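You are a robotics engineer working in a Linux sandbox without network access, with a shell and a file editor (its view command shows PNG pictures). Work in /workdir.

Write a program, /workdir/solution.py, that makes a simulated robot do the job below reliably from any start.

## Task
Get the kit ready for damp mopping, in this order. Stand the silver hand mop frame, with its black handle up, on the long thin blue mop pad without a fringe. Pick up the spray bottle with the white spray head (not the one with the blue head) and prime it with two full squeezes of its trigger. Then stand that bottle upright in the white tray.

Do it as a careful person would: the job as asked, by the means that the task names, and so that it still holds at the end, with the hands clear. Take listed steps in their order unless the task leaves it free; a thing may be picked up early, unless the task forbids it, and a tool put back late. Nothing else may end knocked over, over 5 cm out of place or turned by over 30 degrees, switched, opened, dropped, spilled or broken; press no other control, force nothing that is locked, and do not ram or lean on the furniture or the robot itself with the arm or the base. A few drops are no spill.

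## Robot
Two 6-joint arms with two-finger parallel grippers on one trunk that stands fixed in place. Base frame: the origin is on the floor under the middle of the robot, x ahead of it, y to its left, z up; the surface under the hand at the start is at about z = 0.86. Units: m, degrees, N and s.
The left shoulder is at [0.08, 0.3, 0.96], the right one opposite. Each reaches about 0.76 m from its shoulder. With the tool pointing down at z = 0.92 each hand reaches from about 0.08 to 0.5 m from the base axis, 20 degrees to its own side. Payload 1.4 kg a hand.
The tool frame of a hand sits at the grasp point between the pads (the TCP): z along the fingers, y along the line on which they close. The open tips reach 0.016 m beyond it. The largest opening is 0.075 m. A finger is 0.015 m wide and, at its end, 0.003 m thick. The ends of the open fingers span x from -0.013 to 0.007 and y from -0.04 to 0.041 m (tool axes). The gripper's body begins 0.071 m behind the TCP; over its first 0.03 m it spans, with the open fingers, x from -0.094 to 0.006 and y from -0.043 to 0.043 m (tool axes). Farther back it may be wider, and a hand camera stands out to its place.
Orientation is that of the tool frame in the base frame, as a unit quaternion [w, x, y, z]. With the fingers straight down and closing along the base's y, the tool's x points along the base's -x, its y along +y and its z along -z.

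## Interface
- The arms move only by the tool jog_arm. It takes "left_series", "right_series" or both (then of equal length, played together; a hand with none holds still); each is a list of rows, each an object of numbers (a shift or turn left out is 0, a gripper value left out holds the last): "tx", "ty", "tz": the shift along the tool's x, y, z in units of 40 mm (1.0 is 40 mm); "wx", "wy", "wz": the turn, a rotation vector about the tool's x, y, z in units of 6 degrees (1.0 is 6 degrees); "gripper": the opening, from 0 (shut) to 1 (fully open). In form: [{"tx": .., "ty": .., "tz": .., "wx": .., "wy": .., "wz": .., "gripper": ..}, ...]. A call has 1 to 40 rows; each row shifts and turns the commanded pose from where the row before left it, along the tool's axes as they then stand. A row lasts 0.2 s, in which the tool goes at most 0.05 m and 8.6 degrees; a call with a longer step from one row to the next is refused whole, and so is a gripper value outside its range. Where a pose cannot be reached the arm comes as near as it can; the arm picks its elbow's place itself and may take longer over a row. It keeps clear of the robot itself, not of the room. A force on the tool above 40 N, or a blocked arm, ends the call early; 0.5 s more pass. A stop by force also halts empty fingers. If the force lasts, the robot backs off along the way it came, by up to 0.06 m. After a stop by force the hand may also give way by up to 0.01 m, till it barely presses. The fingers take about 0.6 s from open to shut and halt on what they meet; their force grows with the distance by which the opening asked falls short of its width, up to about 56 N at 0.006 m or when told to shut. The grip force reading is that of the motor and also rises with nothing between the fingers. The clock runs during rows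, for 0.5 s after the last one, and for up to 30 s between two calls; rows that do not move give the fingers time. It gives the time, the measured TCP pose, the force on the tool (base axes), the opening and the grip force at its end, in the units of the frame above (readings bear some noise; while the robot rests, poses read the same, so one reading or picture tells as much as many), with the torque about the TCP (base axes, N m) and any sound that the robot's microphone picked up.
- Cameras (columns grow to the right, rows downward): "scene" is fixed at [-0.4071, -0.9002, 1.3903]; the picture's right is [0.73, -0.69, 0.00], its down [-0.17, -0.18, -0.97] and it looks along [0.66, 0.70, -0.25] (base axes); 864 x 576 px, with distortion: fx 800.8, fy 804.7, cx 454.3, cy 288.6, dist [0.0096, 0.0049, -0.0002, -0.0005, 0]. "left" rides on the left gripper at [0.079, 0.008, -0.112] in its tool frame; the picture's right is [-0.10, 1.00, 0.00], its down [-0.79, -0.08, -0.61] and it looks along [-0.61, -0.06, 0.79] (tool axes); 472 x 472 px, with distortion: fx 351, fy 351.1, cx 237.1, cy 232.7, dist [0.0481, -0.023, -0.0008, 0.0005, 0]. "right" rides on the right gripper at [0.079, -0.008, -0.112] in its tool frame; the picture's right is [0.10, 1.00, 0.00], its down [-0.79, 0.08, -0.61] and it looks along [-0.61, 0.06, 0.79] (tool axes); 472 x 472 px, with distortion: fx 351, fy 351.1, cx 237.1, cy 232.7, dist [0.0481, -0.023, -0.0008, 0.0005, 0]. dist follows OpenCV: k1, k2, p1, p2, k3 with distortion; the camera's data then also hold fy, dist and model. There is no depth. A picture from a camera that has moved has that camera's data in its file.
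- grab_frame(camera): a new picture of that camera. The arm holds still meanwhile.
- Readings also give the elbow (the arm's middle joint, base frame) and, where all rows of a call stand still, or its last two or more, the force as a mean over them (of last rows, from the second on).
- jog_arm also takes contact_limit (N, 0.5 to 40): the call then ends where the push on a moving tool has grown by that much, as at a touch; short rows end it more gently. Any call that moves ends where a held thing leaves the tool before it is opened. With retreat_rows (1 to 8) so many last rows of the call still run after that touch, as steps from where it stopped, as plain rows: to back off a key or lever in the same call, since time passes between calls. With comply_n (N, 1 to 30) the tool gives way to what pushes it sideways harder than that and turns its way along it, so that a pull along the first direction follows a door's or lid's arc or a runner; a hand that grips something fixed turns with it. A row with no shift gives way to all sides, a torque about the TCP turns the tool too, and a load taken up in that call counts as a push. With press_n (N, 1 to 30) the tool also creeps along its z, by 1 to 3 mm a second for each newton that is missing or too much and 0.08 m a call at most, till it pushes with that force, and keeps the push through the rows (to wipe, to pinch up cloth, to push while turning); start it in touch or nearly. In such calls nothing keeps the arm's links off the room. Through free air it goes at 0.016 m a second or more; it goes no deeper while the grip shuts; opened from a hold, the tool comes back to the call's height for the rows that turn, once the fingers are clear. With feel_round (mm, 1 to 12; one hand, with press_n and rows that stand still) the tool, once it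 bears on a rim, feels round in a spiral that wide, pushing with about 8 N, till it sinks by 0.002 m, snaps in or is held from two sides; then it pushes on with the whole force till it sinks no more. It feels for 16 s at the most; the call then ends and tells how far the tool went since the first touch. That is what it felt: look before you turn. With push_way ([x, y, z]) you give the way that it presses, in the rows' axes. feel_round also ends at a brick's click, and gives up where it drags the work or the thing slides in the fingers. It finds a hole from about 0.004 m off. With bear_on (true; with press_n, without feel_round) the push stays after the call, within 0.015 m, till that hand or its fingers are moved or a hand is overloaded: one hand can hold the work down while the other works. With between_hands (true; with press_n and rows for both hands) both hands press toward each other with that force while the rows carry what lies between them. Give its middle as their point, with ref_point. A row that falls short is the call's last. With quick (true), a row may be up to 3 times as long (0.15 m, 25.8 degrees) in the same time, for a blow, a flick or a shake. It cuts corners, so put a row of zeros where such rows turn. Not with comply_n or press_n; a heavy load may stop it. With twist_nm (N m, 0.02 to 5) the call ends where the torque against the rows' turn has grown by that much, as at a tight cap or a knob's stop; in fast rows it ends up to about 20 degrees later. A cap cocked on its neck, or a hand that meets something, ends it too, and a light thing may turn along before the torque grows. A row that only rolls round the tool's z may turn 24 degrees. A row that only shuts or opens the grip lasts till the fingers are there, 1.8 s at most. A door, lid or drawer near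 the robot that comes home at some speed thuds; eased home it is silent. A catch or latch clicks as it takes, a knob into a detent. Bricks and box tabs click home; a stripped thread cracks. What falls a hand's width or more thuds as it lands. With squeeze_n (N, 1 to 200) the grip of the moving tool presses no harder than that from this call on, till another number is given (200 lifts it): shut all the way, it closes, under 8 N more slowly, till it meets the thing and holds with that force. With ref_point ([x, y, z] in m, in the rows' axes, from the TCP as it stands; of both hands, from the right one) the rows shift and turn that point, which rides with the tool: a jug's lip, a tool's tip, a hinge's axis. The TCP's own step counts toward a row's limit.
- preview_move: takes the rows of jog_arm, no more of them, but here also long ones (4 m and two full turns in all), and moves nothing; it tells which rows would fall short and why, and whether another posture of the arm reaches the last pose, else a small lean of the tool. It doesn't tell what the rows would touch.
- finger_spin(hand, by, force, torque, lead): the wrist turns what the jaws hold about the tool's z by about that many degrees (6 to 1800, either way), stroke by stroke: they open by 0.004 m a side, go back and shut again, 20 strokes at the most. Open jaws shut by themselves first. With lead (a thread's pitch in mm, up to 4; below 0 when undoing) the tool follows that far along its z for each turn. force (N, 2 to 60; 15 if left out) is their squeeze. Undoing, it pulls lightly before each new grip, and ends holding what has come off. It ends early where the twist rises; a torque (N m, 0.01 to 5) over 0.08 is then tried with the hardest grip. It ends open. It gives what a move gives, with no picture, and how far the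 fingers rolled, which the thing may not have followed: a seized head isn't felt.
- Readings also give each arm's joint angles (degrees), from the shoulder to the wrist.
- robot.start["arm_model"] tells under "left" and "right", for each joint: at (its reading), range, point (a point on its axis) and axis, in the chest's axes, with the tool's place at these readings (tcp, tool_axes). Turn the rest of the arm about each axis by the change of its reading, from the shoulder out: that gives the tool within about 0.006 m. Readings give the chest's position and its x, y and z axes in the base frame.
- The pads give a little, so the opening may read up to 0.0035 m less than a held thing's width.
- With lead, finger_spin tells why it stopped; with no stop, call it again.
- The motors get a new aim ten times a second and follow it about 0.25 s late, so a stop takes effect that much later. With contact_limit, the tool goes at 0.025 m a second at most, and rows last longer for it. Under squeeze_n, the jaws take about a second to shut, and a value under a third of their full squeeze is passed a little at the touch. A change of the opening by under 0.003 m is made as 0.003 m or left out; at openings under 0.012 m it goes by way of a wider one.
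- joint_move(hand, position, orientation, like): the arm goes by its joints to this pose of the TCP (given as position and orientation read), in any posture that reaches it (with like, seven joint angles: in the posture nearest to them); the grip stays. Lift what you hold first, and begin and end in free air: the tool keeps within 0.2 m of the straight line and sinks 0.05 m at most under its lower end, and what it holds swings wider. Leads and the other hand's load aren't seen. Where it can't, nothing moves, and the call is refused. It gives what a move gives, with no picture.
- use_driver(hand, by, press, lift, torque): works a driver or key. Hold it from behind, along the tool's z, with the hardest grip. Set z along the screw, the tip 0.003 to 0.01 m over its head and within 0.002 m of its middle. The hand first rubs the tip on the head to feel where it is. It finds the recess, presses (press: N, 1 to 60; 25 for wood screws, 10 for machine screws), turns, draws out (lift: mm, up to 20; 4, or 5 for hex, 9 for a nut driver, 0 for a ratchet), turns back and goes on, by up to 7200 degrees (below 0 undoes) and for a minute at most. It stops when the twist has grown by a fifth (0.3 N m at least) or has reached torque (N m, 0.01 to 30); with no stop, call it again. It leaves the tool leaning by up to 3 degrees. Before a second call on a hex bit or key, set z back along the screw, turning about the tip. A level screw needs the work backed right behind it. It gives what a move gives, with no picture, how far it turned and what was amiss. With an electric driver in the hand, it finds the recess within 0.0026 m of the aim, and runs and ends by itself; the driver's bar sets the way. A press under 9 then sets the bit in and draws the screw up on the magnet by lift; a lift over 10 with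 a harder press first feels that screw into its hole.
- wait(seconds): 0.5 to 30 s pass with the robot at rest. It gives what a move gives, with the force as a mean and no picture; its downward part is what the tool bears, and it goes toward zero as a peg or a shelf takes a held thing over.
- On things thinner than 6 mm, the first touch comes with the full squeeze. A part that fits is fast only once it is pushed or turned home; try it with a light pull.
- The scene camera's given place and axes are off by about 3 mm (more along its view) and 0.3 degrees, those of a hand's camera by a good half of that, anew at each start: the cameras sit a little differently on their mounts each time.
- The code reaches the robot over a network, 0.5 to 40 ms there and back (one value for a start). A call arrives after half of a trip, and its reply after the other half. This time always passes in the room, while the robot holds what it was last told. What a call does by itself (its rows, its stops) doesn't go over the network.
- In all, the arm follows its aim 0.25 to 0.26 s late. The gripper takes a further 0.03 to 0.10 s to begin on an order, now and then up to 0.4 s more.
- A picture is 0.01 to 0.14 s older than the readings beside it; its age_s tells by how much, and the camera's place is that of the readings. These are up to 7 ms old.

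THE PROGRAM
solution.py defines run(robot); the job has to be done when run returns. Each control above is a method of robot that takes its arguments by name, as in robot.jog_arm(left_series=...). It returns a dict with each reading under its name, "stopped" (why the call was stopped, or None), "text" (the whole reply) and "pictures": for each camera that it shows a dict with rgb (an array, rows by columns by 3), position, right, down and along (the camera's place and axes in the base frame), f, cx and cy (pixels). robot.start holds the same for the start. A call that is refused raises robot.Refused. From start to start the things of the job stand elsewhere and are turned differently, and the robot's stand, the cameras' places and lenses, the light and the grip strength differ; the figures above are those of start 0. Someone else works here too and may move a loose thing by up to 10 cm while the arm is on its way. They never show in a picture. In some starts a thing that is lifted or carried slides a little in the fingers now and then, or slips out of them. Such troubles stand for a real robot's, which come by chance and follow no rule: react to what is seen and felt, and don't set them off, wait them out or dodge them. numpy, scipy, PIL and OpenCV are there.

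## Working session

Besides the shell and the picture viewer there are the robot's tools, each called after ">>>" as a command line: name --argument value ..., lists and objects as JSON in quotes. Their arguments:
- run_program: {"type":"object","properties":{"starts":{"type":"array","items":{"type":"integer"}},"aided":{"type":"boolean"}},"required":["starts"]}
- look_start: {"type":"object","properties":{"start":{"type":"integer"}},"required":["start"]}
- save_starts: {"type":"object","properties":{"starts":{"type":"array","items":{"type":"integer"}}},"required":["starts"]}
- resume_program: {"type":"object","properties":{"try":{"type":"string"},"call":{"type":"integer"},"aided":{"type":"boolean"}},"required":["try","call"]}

Start 0 reads:
t: 0.0
left_position: [0.4964, 0.3037, 0.8837]
left_orientation: [-0.002, 0.0, 1.0, 0.003]
left_wrist_force: [-0.3, -0.3, -0.3]
left_ft_torque: [0.03, 0.01, -0.02]
left_finger_gap: 0.0749
left_grip_force: 0.0
left_joint angles: [-0.3, 52.3, 0.0, 50.9, 77.0, 90.4, -0.3]
left_elbow: [0.2889, 0.3011, 1.1209]
right_position: [0.4975, -0.3031, 0.8838]
right_orientation: [0.001, -0.001, 1.0, -0.003]
right_wrist_force: [-0.5, 0.1, -0.2]
right_ft_torque: [0.01, -0.04, -0.01]
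right_finger_gap: 0.0749
right_grip_force: 0.1
right_joint angles: [-0.2, 52.3, 0.0, 50.8, 76.8, 90.3, -0.3]
right_elbow: [0.2889, -0.301, 1.121]
chest position: [-0.0001, -0.0001, 0.9601]
chest axes: [[1.0, 0.0, 0.0], [0.0, 1.0, 0.0], [0.0, 0.0, 1.0]]
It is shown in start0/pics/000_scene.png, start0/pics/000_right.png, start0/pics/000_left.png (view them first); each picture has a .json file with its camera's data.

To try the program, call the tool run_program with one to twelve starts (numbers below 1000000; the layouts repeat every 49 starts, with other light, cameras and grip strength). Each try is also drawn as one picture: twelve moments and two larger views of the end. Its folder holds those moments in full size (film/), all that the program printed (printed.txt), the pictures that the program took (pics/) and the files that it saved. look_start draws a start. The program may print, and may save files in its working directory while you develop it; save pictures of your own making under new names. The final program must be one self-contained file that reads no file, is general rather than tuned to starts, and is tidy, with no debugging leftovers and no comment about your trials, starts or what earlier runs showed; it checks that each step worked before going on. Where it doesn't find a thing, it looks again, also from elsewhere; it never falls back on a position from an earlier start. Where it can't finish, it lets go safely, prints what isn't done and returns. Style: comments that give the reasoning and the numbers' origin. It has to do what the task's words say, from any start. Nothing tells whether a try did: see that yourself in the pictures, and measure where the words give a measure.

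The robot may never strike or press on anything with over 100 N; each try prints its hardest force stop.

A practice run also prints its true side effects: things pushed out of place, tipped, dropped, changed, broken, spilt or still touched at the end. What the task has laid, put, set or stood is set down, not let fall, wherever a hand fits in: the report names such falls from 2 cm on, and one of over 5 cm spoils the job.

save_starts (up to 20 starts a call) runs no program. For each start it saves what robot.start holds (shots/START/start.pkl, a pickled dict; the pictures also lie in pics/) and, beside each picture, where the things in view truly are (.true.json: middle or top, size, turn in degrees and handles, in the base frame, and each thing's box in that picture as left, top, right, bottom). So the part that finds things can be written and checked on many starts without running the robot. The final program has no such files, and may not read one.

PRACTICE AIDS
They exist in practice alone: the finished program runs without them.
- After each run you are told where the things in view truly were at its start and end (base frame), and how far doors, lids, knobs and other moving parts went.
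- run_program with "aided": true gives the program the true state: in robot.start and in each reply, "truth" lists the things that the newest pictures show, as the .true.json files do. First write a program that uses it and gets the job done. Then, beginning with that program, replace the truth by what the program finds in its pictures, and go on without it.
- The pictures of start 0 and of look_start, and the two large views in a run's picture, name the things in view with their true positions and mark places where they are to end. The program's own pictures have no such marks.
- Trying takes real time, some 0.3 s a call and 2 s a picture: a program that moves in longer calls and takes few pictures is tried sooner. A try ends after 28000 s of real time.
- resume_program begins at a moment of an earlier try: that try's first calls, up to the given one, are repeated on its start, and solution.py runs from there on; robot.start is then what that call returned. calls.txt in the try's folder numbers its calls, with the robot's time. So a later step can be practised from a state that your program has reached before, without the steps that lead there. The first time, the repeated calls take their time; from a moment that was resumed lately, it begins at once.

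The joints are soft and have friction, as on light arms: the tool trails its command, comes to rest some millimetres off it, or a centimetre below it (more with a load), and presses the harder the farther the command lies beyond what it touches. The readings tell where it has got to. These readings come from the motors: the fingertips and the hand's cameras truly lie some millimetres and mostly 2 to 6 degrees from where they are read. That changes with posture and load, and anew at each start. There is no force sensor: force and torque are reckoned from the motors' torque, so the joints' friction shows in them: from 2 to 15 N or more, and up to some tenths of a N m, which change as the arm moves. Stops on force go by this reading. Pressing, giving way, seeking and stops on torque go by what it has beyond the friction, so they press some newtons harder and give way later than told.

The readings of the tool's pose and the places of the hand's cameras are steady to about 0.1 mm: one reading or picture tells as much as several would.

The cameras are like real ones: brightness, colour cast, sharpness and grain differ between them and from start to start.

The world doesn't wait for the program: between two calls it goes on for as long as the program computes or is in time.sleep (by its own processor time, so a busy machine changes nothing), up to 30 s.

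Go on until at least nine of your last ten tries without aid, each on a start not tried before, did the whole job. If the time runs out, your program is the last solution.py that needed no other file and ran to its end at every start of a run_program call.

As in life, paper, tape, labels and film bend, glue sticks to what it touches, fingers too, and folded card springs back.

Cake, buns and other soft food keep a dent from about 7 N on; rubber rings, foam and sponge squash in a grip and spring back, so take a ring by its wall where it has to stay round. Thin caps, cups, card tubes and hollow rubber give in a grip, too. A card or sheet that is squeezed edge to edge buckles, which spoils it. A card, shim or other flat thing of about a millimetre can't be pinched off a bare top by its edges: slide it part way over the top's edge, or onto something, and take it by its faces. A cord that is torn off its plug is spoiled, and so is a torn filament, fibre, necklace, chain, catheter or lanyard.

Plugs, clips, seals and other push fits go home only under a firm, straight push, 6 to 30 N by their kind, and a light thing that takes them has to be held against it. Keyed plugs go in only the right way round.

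```bash
cd /workdir; ls -laR . | head -50; cat start0/pics/*.json; nproc; free -g; python3 -c "import sys, numpy, scipy, cv2; print(sys.version, numpy.__version__, scipy.__version__, cv2.__version__)"; pip list 2>/dev/null
```

```text
.:
total 16
drwxr-xr-x  4 agent agent 4096 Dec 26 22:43 .
drwxr-xr-x 22 root  root  4096 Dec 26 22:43 ..
drwxr-xr-x  2 agent agent 4096 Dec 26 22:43 pics
drwxr-xr-x  3 agent agent 4096 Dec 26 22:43 start0

./pics:
total 8
drwxr-xr-x 2 agent agent 4096 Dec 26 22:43 .
drwxr-xr-x 4 agent agent 4096 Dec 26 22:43 ..

./start0:
total 12
drwxr-xr-x 3 agent agent 4096 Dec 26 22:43 .
drwxr-xr-x 4 agent agent 4096 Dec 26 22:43 ..
drwxr-xr-x 2 agent agent 4096 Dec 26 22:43 pics

./start0/pics:
total 1188
drwxr-xr-x 2 agent agent   4096 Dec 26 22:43 .
drwxr-xr-x 3 agent agent   4096 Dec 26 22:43 ..
-rw-r--r-- 1 agent agent    275 Jan  1  1970 000_left.json
-rw-r--r-- 1 agent agent 290515 Jan  1  1970 000_left.png
-rw-r--r-- 1 agent agent    276 Jan  1  1970 000_right.json
-rw-r--r-- 1 agent agent 316002 Jan  1  1970 000_right.png
-rw-r--r-- 1 agent agent    278 Jan  1  1970 000_scene.json
-rw-r--r-- 1 agent agent 582939 Jan  1  1970 000_scene.png
{"position": [0.4175, 0.3107, 0.9951], "right": [0.098, 0.9952, 0.0075], "down": [0.7889, -0.0823, 0.609], "along": [0.6066, -0.0537, -0.7932], "f": 351.0, "cx": 237.1, "cy": 232.7, "fy": 351.1, "dist": [0.0481, -0.023, -0.0008, 0.0005, 0], "model": "radial", "age_s": 0.038}{"position": [0.4185, -0.311, 0.9959], "right": [-0.0984, 0.9952, -0.0052], "down": [0.7855, 0.0809, 0.6135], "along": [0.611, 0.0563, -0.7896], "f": 351.0, "cx": 237.1, "cy": 232.7, "fy": 351.1, "dist": [0.0481, -0.023, -0.0008, 0.0005, 0], "model": "radial", "age_s": 0.046}{"position": [-0.4071, -0.9002, 1.3903], "right": [0.7282, -0.6854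, 0.0], "down": [-0.1737, -0.1846, -0.9674], "along": [0.663, 0.7044, -0.2534], "f": 800.8, "cx": 454.3, "cy": 288.6, "fy": 804.7, "dist": [0.0096, 0.0049, -0.0002, -0.0005, 0], "model": "radial", "age_s": 0.108}2
               total        used        free      shared  buff/cache   available
Mem:               3           0           3           0           0           3
Swap:              0           0           0
3.13.15 (main, Aug  5 2026, 12:25:43) [GCC 15.3.0] 2.3.5 1.16.1 4.12.0
```

View /workdir/start0/pics/000_scene.png

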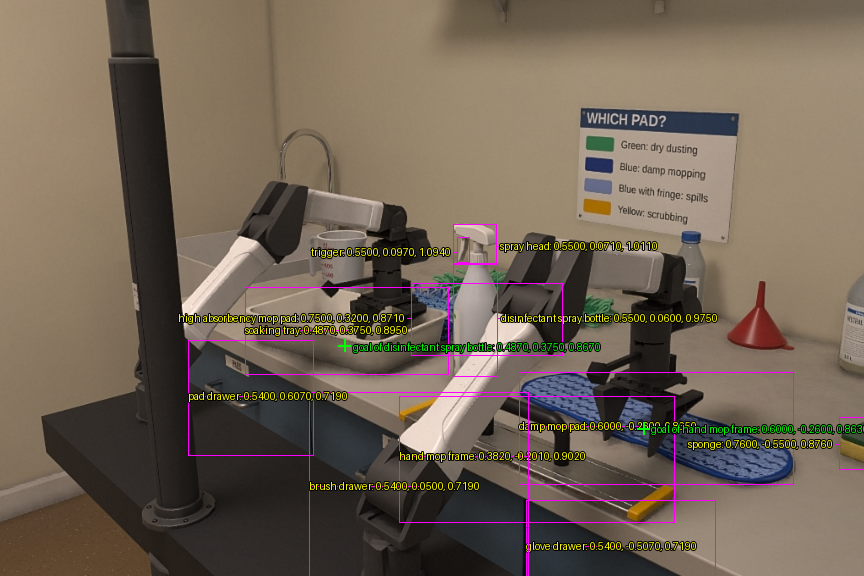

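View /workdir/start0/pics/000_right.png

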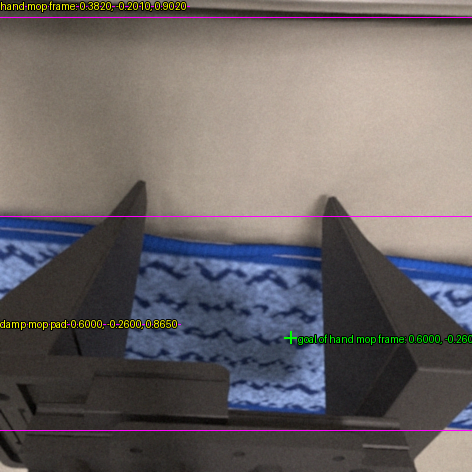

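View /workdir/start0/pics/000_left.png

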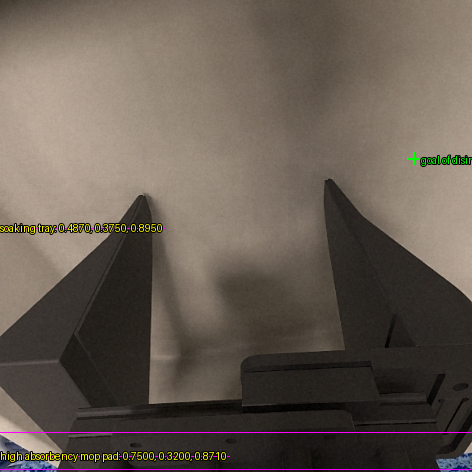

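>>> save_starts --starts '[0,1,2,3,4,5,6,7,8,9,10,11,12,13,14,15,16,17,18,19]'

```text
shots/0: start.pkl, pics/000_scene.true.json, pics/000_right.true.json, pics/000_left.true.json
shots/1: start.pkl, pics/000_scene.true.json, pics/000_right.true.json, pics/000_left.true.json
shots/2: start.pkl, pics/000_scene.true.json, pics/000_right.true.json, pics/000_left.true.json
shots/3: start.pkl, pics/000_scene.true.json, pics/000_right.true.json, pics/000_left.true.json
shots/4: start.pkl, pics/000_scene.true.json, pics/000_right.true.json, pics/000_left.true.json
shots/5: start.pkl, pics/000_scene.true.json, pics/000_right.true.json, pics/000_left.true.json
shots/6: start.pkl, pics/000_scene.true.json, pics/000_right.true.json, pics/000_left.true.json
shots/7: start.pkl, pics/000_scene.true.json, pics/000_right.true.json, pics/000_left.true.json
shots/8: start.pkl, pics/000_scene.true.json, pics/000_right.true.json, pics/000_left.true.json
shots/9: start.pkl, pics/000_scene.true.json, pics/000_right.true.json, pics/000_left.true.json
shots/10: start.pkl, pics/000_scene.true.json, pics/000_right.true.json, pics/000_left.true.json
shots/11: start.pkl, pics/000_scene.true.json, pics/000_right.true.json, pics/000_left.true.json
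start 12: the simulator could not run this start; take another
shots/13: start.pkl, pics/000_scene.true.json, pics/000_right.true.json, pics/000_left.true.json
shots/14: start.pkl, pics/000_scene.true.json, pics/000_right.true.json, pics/000_left.true.json
shots/15: start.pkl, pics/000_scene.true.json, pics/000_right.true.json, pics/000_left.true.json
shots/16: start.pkl, pics/000_scene.true.json, pics/000_right.true.json, pics/000_left.true.json
shots/17: start.pkl, pics/000_scene.true.json, pics/000_right.true.json, pics/000_left.true.json
shots/18: start.pkl, pics/000_scene.true.json, pics/000_right.true.json, pics/000_left.true.json
shots/19: start.pkl, pics/000_scene.true.json, pics/000_right.true.json, pics/000_left.true.json
```

```bash
cd /workdir; ls -R shots/0; cat shots/0/pics/000_scene.true.json; echo; python3 -c "
import pickle
d=pickle.load(open('shots/0/start.pkl','rb'))
for k,v in d.items():
    if k=='pictures':
        for c,p in v.items(): print(c,{a:(b if a!='rgb' else b.shape) for a,b in p.items()})
    else: print(k,':',v)
"
```

```text
shots/0:
pics
start.pkl

shots/0/pics:
000_left.json
000_left.png
000_left.true.json
000_right.json
000_right.png
000_right.true.json
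000_scene.json
000_scene.png
000_scene.true.json
{"time_s": 0.0, "things": [{"name": "hand mop frame", "centre": [0.382, -0.201, 0.902], "size": [0.44, 0.088, 0.085], "yaw": 92.0, "tilt": 0, "foot_top_z": [0.86, 0.945], "handles": [[0.382, -0.201, 0.93]], "box": [399, 396, 674, 522]}, {"name": "damp mop pad", "centre": [0.6, -0.26, 0.865], "corners": [[0.67, -0.056, 0.865], [0.544, -0.052, 0.865], [0.53, -0.464, 0.865], [0.656, -0.468, 0.865]], "top_z": 0.865, "own_corners": [[0.539, -0.061, 0.865], [0.526, -0.454, 0.865], [0.661, -0.459, 0.865], [0.674, -0.066, 0.865]], "lies_open": 1.0, "box": [519, 372, 793, 484]}, {"name": "disinfectant spray bottle", "centre": [0.55, 0.06, 0.975], "size": [0.086, 0.082, 0.23], "yaw": -90.0, "tilt": 0, "foot_top_z": [0.86, 1.09], "box": [453, 263, 497, 376]}, {"name": "trigger", "centre": [0.55, 0.097, 1.094], "moves": "turns", "axis": [-1.0, 0.0, 0.0], "pivot": [0.55, 0.09, 1.117], "now": -0.0, "shut_open": [0.0, 20.0], "box": [457, 237, 469, 262]}, {"name": "soaking tray", "centre": [0.487, 0.375, 0.895], "size": [0.23, 0.36, 0.07], "yaw": 11.0, "tilt": 0, "foot_top_z": [0.86, 0.93], "box": [245, 287, 448, 374]}, {"name": "high absorbency mop pad", "centre": [0.75, 0.32, 0.871], "corners": [[0.822, 0.114, 0.871], [0.808, 0.531, 0.871], [0.678, 0.526, 0.871], [0.692, 0.109, 0.871]], "top_z": 0.871, "own_corners": [[0.673, 0.517, 0.871], [0.687, 0.118, 0.871], [0.827, 0.123, 0.871], [0.813, 0.522, 0.871]], "lies_open": 1.0, "box": [411, 283, 562, 355]}, {"name": "glove drawer", "centre": [0.54, -0.507, 0.719], "handles": [[0.322, -0.507, 0.725]], "moves": "slides", "axis": [-1.0, 0.0, 0.0], "now": 0.0, "shut_open": [0.0, 0.4], "box": [526, 500, 715, 594]}, {"name": "brush drawer", "centre": [0.54, 0.05, 0.719], "handles": [[0.322, 0.05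, 0.725]], "moves": "slides", "axis": [-1.0, 0.0, 0.0], "now": 0.0, "shut_open": [0.0, 0.4], "box": [309, 392, 528, 582]}, {"name": "spray head", "centre": [0.55, 0.071, 1.011], "size": [0.092, 0.033, 0.256], "yaw": -90.0, "tilt": 0, "foot_top_z": [0.883, 1.139], "box": [453, 224, 496, 264]}, {"name": "pad drawer", "centre": [0.54, 0.607, 0.719], "handles": [[0.322, 0.607, 0.725]], "moves": "slides", "axis": [-1.0, 0.0, 0.0], "now": 0.0, "shut_open": [0.0, 0.4], "box": [188, 340, 313, 455]}, {"name": "sponge", "centre": [0.76, -0.55, 0.876], "corners": [[0.808, -0.525, 0.863], [0.719, -0.516, 0.863], [0.712, -0.575, 0.863], [0.801, -0.584, 0.889]], "top_z": 0.892, "box": [839, 417, 910, 469]}]}
stopped : None
text : t: 0.0
left_position: [0.4964, 0.3037, 0.8837]
left_orientation: [-0.002, 0.0, 1.0, 0.003]
left_wrist_force: [-0.3, -0.3, -0.3]
left_ft_torque: [0.03, 0.01, -0.02]
left_finger_gap: 0.0749
left_grip_force: 0.0
left_joint angles: [-0.3, 52.3, 0.0, 50.9, 77.0, 90.4, -0.3]
left_elbow: [0.2889, 0.3011, 1.1209]
right_position: [0.4975, -0.3031, 0.8838]
right_orientation: [0.001, -0.001, 1.0, -0.003]
right_wrist_force: [-0.5, 0.1, -0.2]
right_ft_torque: [0.01, -0.04, -0.01]
right_finger_gap: 0.0749
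right_grip_force: 0.1
right_joint angles: [-0.2, 52.3, 0.0, 50.8, 76.8, 90.3, -0.3]
right_elbow: [0.2889, -0.301, 1.121]
chest position: [-0.0001, -0.0001, 0.9601]
chest axes: [[1.0, 0.0, 0.0], [0.0, 1.0, 0.0], [0.0, 0.0, 1.0]]
t : 0.0
left_position : [0.4964, 0.3037, 0.8837]
left_orientation : [-0.002, 0.0, 1.0, 0.003]
left_wrist_force : [-0.3, -0.3, -0.3]
left_ft_torque : [0.03, 0.01, -0.02]
left_finger_gap : 0.0749
left_grip_force : 0.0
left_joint angles : [-0.3, 52.3, 0.0, 50.9, 77.0, 90.4, -0.3]
left_elbow : [0.2889, 0.3011, 1.1209]
right_position : [0.4975, -0.3031, 0.8838]
right_orientation : [0.001, -0.001, 1.0, -0.003]
right_wrist_force : [-0.5, 0.1, -0.2]
right_ft_torque : [0.01, -0.04, -0.01]
right_finger_gap : 0.0749
right_grip_force : 0.1
right_joint angles : [-0.2, 52.3, 0.0, 50.8, 76.8, 90.3, -0.3]
right_elbow : [0.2889, -0.301, 1.121]
chest position : [-0.0001, -0.0001, 0.9601]
chest axes : [[1.0, 0.0, 0.0], [0.0, 1.0, 0.0], [0.0, 0.0, 1.0]]
scene {'position': array([-0.4071, -0.9002,  1.3903]), 'right': array([ 0.7282, -0.6854,  0.    ]), 'down': array([-0.1737, -0.1846, -0.9674]), 'along': array([ 0.663 ,  0.7044, -0.2534]), 'f': 800.8, 'cx': 454.3, 'cy': 288.6, 'fy': 804.7, 'dist': array([ 0.0096,  0.0049, -0.0002, -0.0005,  0.    ]), 'model': 'radial', 'age_s': 0.108, 'rgb': (576, 864, 3)}
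right {'position': array([ 0.4185, -0.311 ,  0.9959]), 'right': array([-0.0984,  0.9952, -0.0052]), 'down': array([0.7855, 0.0809, 0.6135]), 'along': array([ 0.611 ,  0.0563, -0.7896]), 'f': 351.0, 'cx': 237.1, 'cy': 232.7, 'fy': 351.1, 'dist': array([ 0.0481, -0.023 , -0.0008,  0.0005,  0.    ]), 'model': 'radial', 'age_s': 0.046, 'rgb': (472, 472, 3)}
left {'position': array([0.4175, 0.3107, 0.9951]), 'right': array([0.098 , 0.9952, 0.0075]), 'down': array([ 0.7889, -0.0823,  0.609 ]), 'along': array([ 0.6066, -0.0537, -0.7932]), 'f': 351.0, 'cx': 237.1, 'cy': 232.7, 'fy': 351.1, 'dist': array([ 0.0481, -0.023 , -0.0008,  0.0005,  0.    ]), 'model': 'radial', 'age_s': 0.038, 'rgb': (472, 472, 3)}
arm_model : {'left': {'at': [-0.29, 52.33, 0.0, 50.89, 76.99, 90.42, -0.32], 'range': [[-148.0, 173.0], [-88.0, 118.0], [0.0, 0.0], [2.0, 175.0], [-88.0, 88.0], [2.0, 178.0], [-118.0, 118.0]], 'point': [[0.06, 0.3, -0.0409], [0.08, 0.3001, 0.0], [0.08, 0.3001, 0.0], [0.289, 0.3012, 0.1613], [0.5412, 0.3025, 0.1637], [0.5804, 0.3027, 0.0896], [0.5408, 0.3027, 0.0544]], 'axis': [[0.0, 0.0, -1.0], [-0.0051, 1.0, 0.0], [0.0, 0.0, 0.0], [-0.0051, 1.0, 0.0], [-0.0051, 1.0, 0.0], [1.0, 0.0051, -0.0036], [0.0037, -0.0072, 1.0]], 'slides': [False, False, False, False, False, False, False], 'tcp': [0.4963, 0.3037, -0.0764], 'tool_axes': [[-1.0, 0.0005, 0.0037], [0.0005, 1.0, 0.0072], [-0.0037, 0.0072, -1.0]]}, 'right': {'at': [-0.25, 52.3, 0.0, 50.83, 76.77, 90.34, -0.33], 'range': [[-148.0, 173.0], [-88.0, 118.0], [0.0, 0.0], [2.0, 175.0], [-88.0, 88.0], [2.0, 178.0], [-118.0, 118.0]], 'point': [[0.06, -0.3, -0.0409], [0.08, -0.3001, 0.0], [0.08, -0.3001, 0.0], [0.2889, -0.301, 0.1614], [0.5411, -0.302, 0.1642], [0.5807, -0.3022, 0.0903], [0.5413, -0.3023, 0.0549]], 'axis': [[0.0, 0.0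, 1.0], [0.0043, 1.0, 0.0], [0.0, 0.0, 0.0], [0.0043, 1.0, 0.0], [0.0043, 1.0, 0.0], [-1.0, 0.0043, -0.0018], [0.0018, -0.0059, -1.0]], 'slides': [False, False, False, False, False, False, False], 'tcp': [0.4975, -0.3031, -0.0762], 'tool_axes': [[-1.0, -0.0014, -0.0018], [-0.0014, 1.0, -0.0059], [0.0018, -0.0059, -1.0]]}}
```

View /workdir/shots/0/pics/000_scene.png

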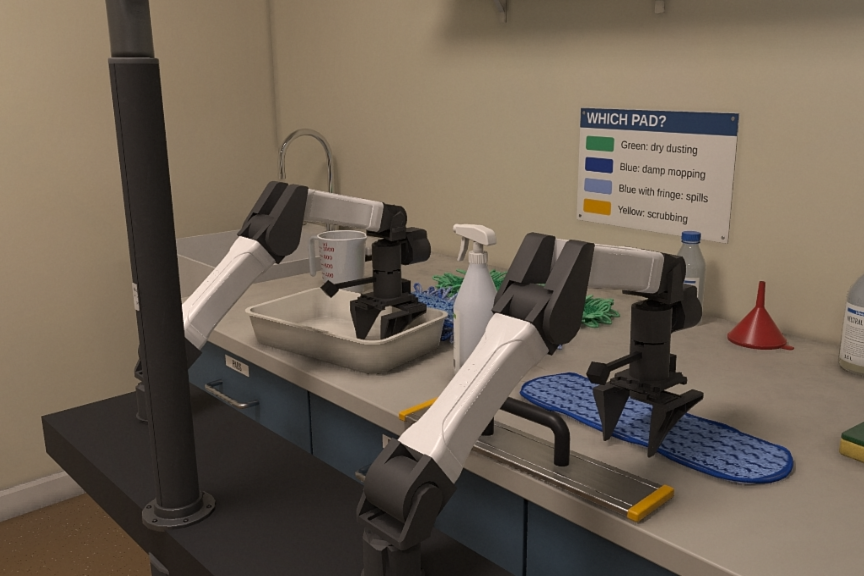

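```bash
cd /workdir; mkdir -p work; cat > work/mont.py <<'E'
import sys
from PIL import Image, ImageDraw
def mont(files, out, cols, scale=1.0, labels=None):
    ims=[Image.open(f).convert('RGB') for f in files]
    w=max(i.width for i in ims); h=max(i.height for i in ims)
    w=int(w*scale);h=int(h*scale)
    rows=(len(ims)+cols-1)//cols
    M=Image.new('RGB',(w*cols,h*rows))
    for k,i in enumerate(ims):
        i=i.resize((int(i.width*scale),int(i.height*scale)),Image.LANCZOS)
        ImageDraw.Draw(i).text((4,4),labels[k] if labels else files[k][-40:],fill=(255,255,0))
        M.paste(i,((k%cols)*w,(k//cols)*h))
    M.save(out)
if __name__=='__main__':
    mont(sys.argv[4:],sys.argv[1],int(sys.argv[2]),float(sys.argv[3]))
E
python3 work/mont.py work/m1.png 3 0.75 shots/{1,2,3,4,5,6,7,8,9}/pics/000_scene.png
python3 work/mont.py work/m2.png 3 0.75 shots/{10,11,13,14,15,16,17,18,19}/pics/000_scene.png
python3 - <<'E'
import json,glob,pickle
for s in range(20):
    try: d=json.load(open(f'shots/{s}/pics/000_scene.true.json'))
    except: continue
    p=pickle.load(open(f'shots/{s}/start.pkl','rb'))
    print(s,'cam',p['pictures']['scene']['position'],p['pictures']['scene']['f'],'L',p['left_position'],'R',p['right_position'],p['chest position'])
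    for t in d['things']:
        if 'drawer' in t['name'] : continue
        if 'corners' in t:
            import numpy as np
            c=np.array(t['corners']); e=[c[1]-c[0],c[2]-c[1]]; e.sort(key=lambda v:-np.linalg.norm(v))
            print('   ',t['name'],t['centre'],'yaw %.0f'%(np.degrees(np.arctan2(e[0][1],e[0][0]))%180),'%.3f %.3f'%tuple(np.linalg.norm(v) for v in e))
        else: print('   ',t['name'],t['centre'],t.get('size'),t.get('yaw'))
E
```

```text
0 cam [-0.4071 -0.9002  1.3903] 800.8 L [0.4964, 0.3037, 0.8837] R [0.4975, -0.3031, 0.8838] [-0.0001, -0.0001, 0.9601]
    hand mop frame [0.382, -0.201, 0.902] [0.44, 0.088, 0.085] 92.0
    damp mop pad [0.6, -0.26, 0.865] yaw 88 0.412 0.126
    disinfectant spray bottle [0.55, 0.06, 0.975] [0.086, 0.082, 0.23] -90.0
    trigger [0.55, 0.097, 1.094] None None
    soaking tray [0.487, 0.375, 0.895] [0.23, 0.36, 0.07] 11.0
    high absorbency mop pad [0.75, 0.32, 0.871] yaw 92 0.417 0.130
    spray head [0.55, 0.071, 1.011] [0.092, 0.033, 0.256] -90.0
    sponge [0.76, -0.55, 0.876] yaw 174 0.089 0.059
1 cam [0.8627 0.9205 1.3748] 800.8 L [0.3984, 0.3013, 0.8871] R [0.3066, -0.2995, 0.8845] [0.0001, 0.0002, 0.96]
    hand mop frame [0.47, -0.289, 0.902] [0.44, 0.088, 0.085] -97.0
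    damp mop pad [0.65, -0.31, 0.865] yaw 88 0.412 0.126
    disinfectant spray bottle [0.6, 0.01, 0.975] [0.086, 0.082, 0.23] -90.0
    trigger [0.6, 0.047, 1.094] None None
    soaking tray [0.491, 0.353, 0.895] [0.23, 0.36, 0.07] -6.0
    high absorbency mop pad [0.8, 0.27, 0.871] yaw 92 0.417 0.130
    spray head [0.6, 0.021, 1.011] [0.092, 0.033, 0.256] -90.0
2 cam [ 0.3894 -0.9893  1.4777] 575.1 L [0.3964, 0.3008, 0.8854] R [0.2847, -0.5735, 0.8873] [-0.0001, 0.0001, 0.9599]
    hand mop frame [0.44, -0.36, 0.902] [0.44, 0.088, 0.085] -90.0
    damp mop pad [0.6, -0.36, 0.865] yaw 88 0.412 0.126
    disinfectant spray bottle [0.55, -0.04, 0.975] [0.086, 0.082, 0.23] -90.0
    soaking tray [0.457, 0.298, 0.895] [0.23, 0.36, 0.07] -170.0
    high absorbency mop pad [0.75, 0.22, 0.871] yaw 92 0.417 0.130
    spray head [0.55, -0.029, 1.011] [0.092, 0.033, 0.256] -90.0
3 cam [0.7836 0.8081 1.4737] 700.4 L [0.308, 0.302, 0.8848] R [0.2746, -0.5777, 0.8862] [0.0002, -0.0001, 0.96]
    hand mop frame [0.389, -0.468, 0.902] [0.44, 0.088, 0.085] 83.0
    damp mop pad [0.6, -0.36, 0.865] yaw 88 0.412 0.126
    disinfectant spray bottle [0.55, -0.04, 0.975] [0.086, 0.082, 0.23] -90.0
    trigger [0.55, -0.003, 1.094] None None
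    soaking tray [0.514, 0.296, 0.895] [0.23, 0.36, 0.07] 180.0
    high absorbency mop pad [0.75, 0.22, 0.871] yaw 92 0.417 0.130
4 cam [0.2582 0.238  2.044 ] 507.8 L [0.3979, 0.2984, 0.8856] R [0.4968, -0.2971, 0.883] [0.0, 0.0001, 0.9598]
    hand mop frame [0.386, -0.266, 0.902] [0.44, 0.088, 0.085] 94.0
    damp mop pad [0.6, -0.26, 0.865] yaw 88 0.412 0.126
    disinfectant spray bottle [0.55, 0.06, 0.975] [0.086, 0.082, 0.23] -90.0
    trigger [0.55, 0.097, 1.094] None None
    soaking tray [0.486, 0.364, 0.895] [0.23, 0.36, 0.07] 173.0
    high absorbency mop pad [0.75, 0.32, 0.871] yaw 92 0.417 0.130
    spray head [0.55, 0.071, 1.011] [0.092, 0.033, 0.256] -90.0
    sponge [0.76, -0.55, 0.876] yaw 174 0.089 0.059
5 cam [0.9163 1.2023 1.5717] 800.8 L [0.3991, 0.301, 0.8864] R [0.3063, -0.3027, 0.8845] [-0.0, 0.0001, 0.9599]
    hand mop frame [0.416, -0.169, 0.902] [0.44, 0.088, 0.085] -82.0
    damp mop pad [0.6, -0.21, 0.865] yaw 88 0.412 0.126
    disinfectant spray bottle [0.55, 0.11, 0.975] [0.086, 0.082, 0.23] -90.0
    trigger [0.55, 0.147, 1.094] None None
    soaking tray [0.444, 0.367, 0.895] [0.23, 0.36, 0.07] -178.0
    spray head [0.55, 0.121, 1.011] [0.092, 0.033, 0.256] -90.0
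    high absorbency mop pad [0.75, 0.37, 0.871] yaw 92 0.417 0.130
6 cam [ 0.9662 -1.3342  1.2903] 800.8 L [0.4996, 0.2993, 0.8907] R [0.3051, -0.5566, 0.8859] [-0.0002, -0.0001, 0.96]
    hand mop frame [0.464, -0.338, 0.902] [0.44, 0.088, 0.085] -96.0
    damp mop pad [0.65, -0.31, 0.865] yaw 88 0.412 0.126
    disinfectant spray bottle [0.6, 0.01, 0.975] [0.086, 0.082, 0.23] -90.0
    trigger [0.6, 0.047, 1.094] None None
    soaking tray [0.502, 0.32, 0.895] [0.23, 0.36, 0.07] -14.0
    high absorbency mop pad [0.8, 0.27, 0.871] yaw 92 0.417 0.130
    spray head [0.6, 0.021, 1.011] [0.092, 0.033, 0.256] -90.0
7 cam [1.1243 0.7017 1.4185] 711.7 L [0.3055, 0.3001, 0.8857] R [0.3014, -0.5603, 0.8866] [0.0, -0.0001, 0.9599]
    hand mop frame [0.426, -0.391, 0.902] [0.44, 0.088, 0.085] 89.0
    damp mop pad [0.65, -0.31, 0.865] yaw 88 0.412 0.126
    disinfectant spray bottle [0.6, 0.01, 0.975] [0.086, 0.082, 0.23] -90.0
    trigger [0.6, 0.047, 1.094] None None
    soaking tray [0.517, 0.331, 0.895] [0.23, 0.36, 0.07] 174.0
8 cam [0.9066 0.8649 1.3881] 800.8 L [0.4972, 0.2982, 0.8844] R [0.4965, -0.3023, 0.8848] [0.0, -0.0001, 0.9598]
    hand mop frame [0.411, -0.239, 0.902] [0.44, 0.088, 0.085] -84.0
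    damp mop pad [0.6, -0.21, 0.865] yaw 88 0.412 0.126
    disinfectant spray bottle [0.55, 0.11, 0.975] [0.086, 0.082, 0.23] -90.0
    trigger [0.55, 0.147, 1.094] None None
    soaking tray [0.5, 0.38, 0.895] [0.23, 0.36, 0.07] 0.0
    high absorbency mop pad [0.75, 0.37, 0.871] yaw 92 0.417 0.130
    spray head [0.55, 0.121, 1.011] [0.092, 0.033, 0.256] -90.0
    sponge [0.76, -0.5, 0.876] yaw 174 0.089 0.059
9 cam [0.9064 1.2067 1.6086] 800.8 L [0.3981, 0.2978, 0.8866] R [0.3067, -0.3, 0.8845] [0.0, 0.0001, 0.9601]
    hand mop frame [0.426, -0.235, 0.902] [0.44, 0.088, 0.085] 99.0
    damp mop pad [0.6, -0.26, 0.865] yaw 88 0.412 0.126
    disinfectant spray bottle [0.55, 0.06, 0.975] [0.086, 0.082, 0.23] -90.0
    trigger [0.55, 0.097, 1.094] None None
    soaking tray [0.469, 0.354, 0.895] [0.23, 0.36, 0.07] 16.0
    high absorbency mop pad [0.75, 0.32, 0.871] yaw 92 0.417 0.130
    spray head [0.55, 0.071, 1.011] [0.092, 0.033, 0.256] -90.0
10 cam [0.8371 1.392  1.4427] 800.8 L [0.3974, 0.301, 0.8881] R [0.4983, -0.2996, 0.887] [-0.0001, 0.0001, 0.96]
    hand mop frame [0.411, -0.275, 0.902] [0.44, 0.088, 0.085] -93.0
    damp mop pad [0.6, -0.16, 0.865] yaw 88 0.412 0.126
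    disinfectant spray bottle [0.55, 0.16, 0.975] [0.086, 0.082, 0.23] -90.0
    trigger [0.55, 0.197, 1.094] None None
    soaking tray [0.46, 0.468, 0.895] [0.23, 0.36, 0.07] -9.0
    sponge [0.76, -0.45, 0.876] yaw 174 0.089 0.059
    spray head [0.55, 0.171, 1.011] [0.092, 0.033, 0.256] -90.0
    high absorbency mop pad [0.75, 0.42, 0.871] yaw 92 0.417 0.130
    microfibre cloth [0.803, -0.627, 0.863] yaw 2 0.199 0.197
11 cam [ 0.909  -0.8001  1.3419] 711.7 L [0.2963, 0.2464, 0.8868] R [0.3072, -0.2975, 0.884] [0.0, -0.0, 0.96]
    hand mop frame [0.46, -0.234, 0.902] [0.44, 0.088, 0.085] 88.0
    damp mop pad [0.6, -0.26, 0.865] yaw 88 0.412 0.126
    disinfectant spray bottle [0.55, 0.06, 0.975] [0.086, 0.082, 0.23] -90.0
    trigger [0.55, 0.097, 1.094] None None
    soaking tray [0.483, 0.415, 0.895] [0.23, 0.36, 0.07] 5.0
    spray head [0.55, 0.071, 1.011] [0.092, 0.033, 0.256] -90.0
13 cam [ 0.9215 -0.918   1.4896] 632.3 L [0.4973, 0.3008, 0.8855] R [0.3003, -0.5615, 0.8869] [0.0001, -0.0001, 0.96]
    hand mop frame [0.484, -0.378, 0.902] [0.44, 0.088, 0.085] -96.0
    damp mop pad [0.65, -0.31, 0.865] yaw 88 0.412 0.126
    disinfectant spray bottle [0.6, 0.01, 0.975] [0.086, 0.082, 0.23] -90.0
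    trigger [0.6, 0.047, 1.094] None None
    soaking tray [0.503, 0.301, 0.895] [0.23, 0.36, 0.07] -164.0
    high absorbency mop pad [0.8, 0.27, 0.871] yaw 92 0.417 0.130
    spray head [0.6, 0.021, 1.011] [0.092, 0.033, 0.256] -90.0
14 cam [0.9065 0.9069 1.296 ] 792.7 L [0.3056, 0.2994, 0.886] R [0.3072, -0.3003, 0.8848] [0.0001, -0.0001, 0.9602]
    hand mop frame [0.459, -0.213, 0.902] [0.44, 0.088, 0.085] 94.0
    damp mop pad [0.65, -0.31, 0.865] yaw 88 0.412 0.126
    disinfectant spray bottle [0.6, 0.01, 0.975] [0.086, 0.082, 0.23] -90.0
    trigger [0.6, 0.047, 1.094] None None
    soaking tray [0.524, 0.322, 0.895] [0.23, 0.36, 0.07] -158.0
15 cam [ 0.9059 -0.9252  1.2514] 788.7 L [0.3061, 0.3021, 0.8854] R [0.322, -0.5415, 0.8869] [-0.0, 0.0, 0.96]
    hand mop frame [0.449, -0.343, 0.902] [0.44, 0.088, 0.085] 96.0
    damp mop pad [0.6, -0.26, 0.865] yaw 88 0.412 0.126
    disinfectant spray bottle [0.55, 0.06, 0.975] [0.086, 0.082, 0.23] -90.0
    trigger [0.55, 0.097, 1.094] None None
    soaking tray [0.517, 0.376, 0.895] [0.23, 0.36, 0.07] -180.0
    spray head [0.55, 0.071, 1.011] [0.092, 0.033, 0.256] -90.0
    high absorbency mop pad [0.75, 0.32, 0.871] yaw 92 0.417 0.130
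16 cam [ 1.033  -0.7692  1.4614] 679.0 L [0.3064, 0.301, 0.885] R [0.3064, -0.3024, 0.8847] [-0.0001, -0.0, 0.9599]
    hand mop frame [0.462, -0.305, 0.902] [0.44, 0.088, 0.085] -101.0
    damp mop pad [0.65, -0.31, 0.865] yaw 88 0.412 0.126
    disinfectant spray bottle [0.6, 0.01, 0.975] [0.086, 0.082, 0.23] -90.0
    trigger [0.6, 0.047, 1.094] None None
    soaking tray [0.516, 0.339, 0.895] [0.23, 0.36, 0.07] -174.0
17 cam [ 0.9431 -0.867   1.4622] 653.6 L [0.3977, 0.2999, 0.8858] R [0.2785, -0.5784, 0.8879] [-0.0001, -0.0001, 0.9602]
    hand mop frame [0.428, -0.376, 0.902] [0.44, 0.088, 0.085] 80.0
    damp mop pad [0.6, -0.36, 0.865] yaw 88 0.412 0.126
    disinfectant spray bottle [0.55, -0.04, 0.975] [0.086, 0.082, 0.23] -90.0
    trigger [0.55, -0.003, 1.094] None None
    soaking tray [0.47, 0.239, 0.895] [0.23, 0.36, 0.07] 5.0
    high absorbency mop pad [0.75, 0.22, 0.871] yaw 92 0.417 0.130
    spray head [0.55, -0.029, 1.011] [0.092, 0.033, 0.256] -90.0
18 cam [ 0.9461 -0.9346  1.3179] 773.6 L [0.3078, 0.2999, 0.8924] R [0.3027, -0.5593, 0.8867] [0.0001, -0.0001, 0.9599]
    hand mop frame [0.449, -0.334, 0.902] [0.44, 0.088, 0.085] 81.0
    damp mop pad [0.65, -0.31, 0.865] yaw 88 0.412 0.126
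    disinfectant spray bottle [0.6, 0.01, 0.975] [0.086, 0.082, 0.23] -90.0
    trigger [0.6, 0.047, 1.094] None None
    soaking tray [0.55, 0.28, 0.895] [0.23, 0.36, 0.07] 0.0
19 cam [ 0.9556 -0.8616  1.2897] 800.8 L [0.3066, 0.3003, 0.8855] R [0.344, -0.517, 0.8864] [0.0, -0.0002, 0.9601]
    hand mop frame [0.434, -0.284, 0.902] [0.44, 0.088, 0.085] -84.0
    damp mop pad [0.6, -0.21, 0.865] yaw 88 0.412 0.126
    disinfectant spray bottle [0.55, 0.11, 0.975] [0.086, 0.082, 0.23] -90.0
    trigger [0.55, 0.147, 1.094] None None
    soaking tray [0.54, 0.419, 0.895] [0.23, 0.36, 0.07] 180.0
    spray head [0.55, 0.121, 1.011] [0.092, 0.033, 0.256] -90.0
    high absorbency mop pad [0.75, 0.37, 0.871] yaw 92 0.417 0.130
```

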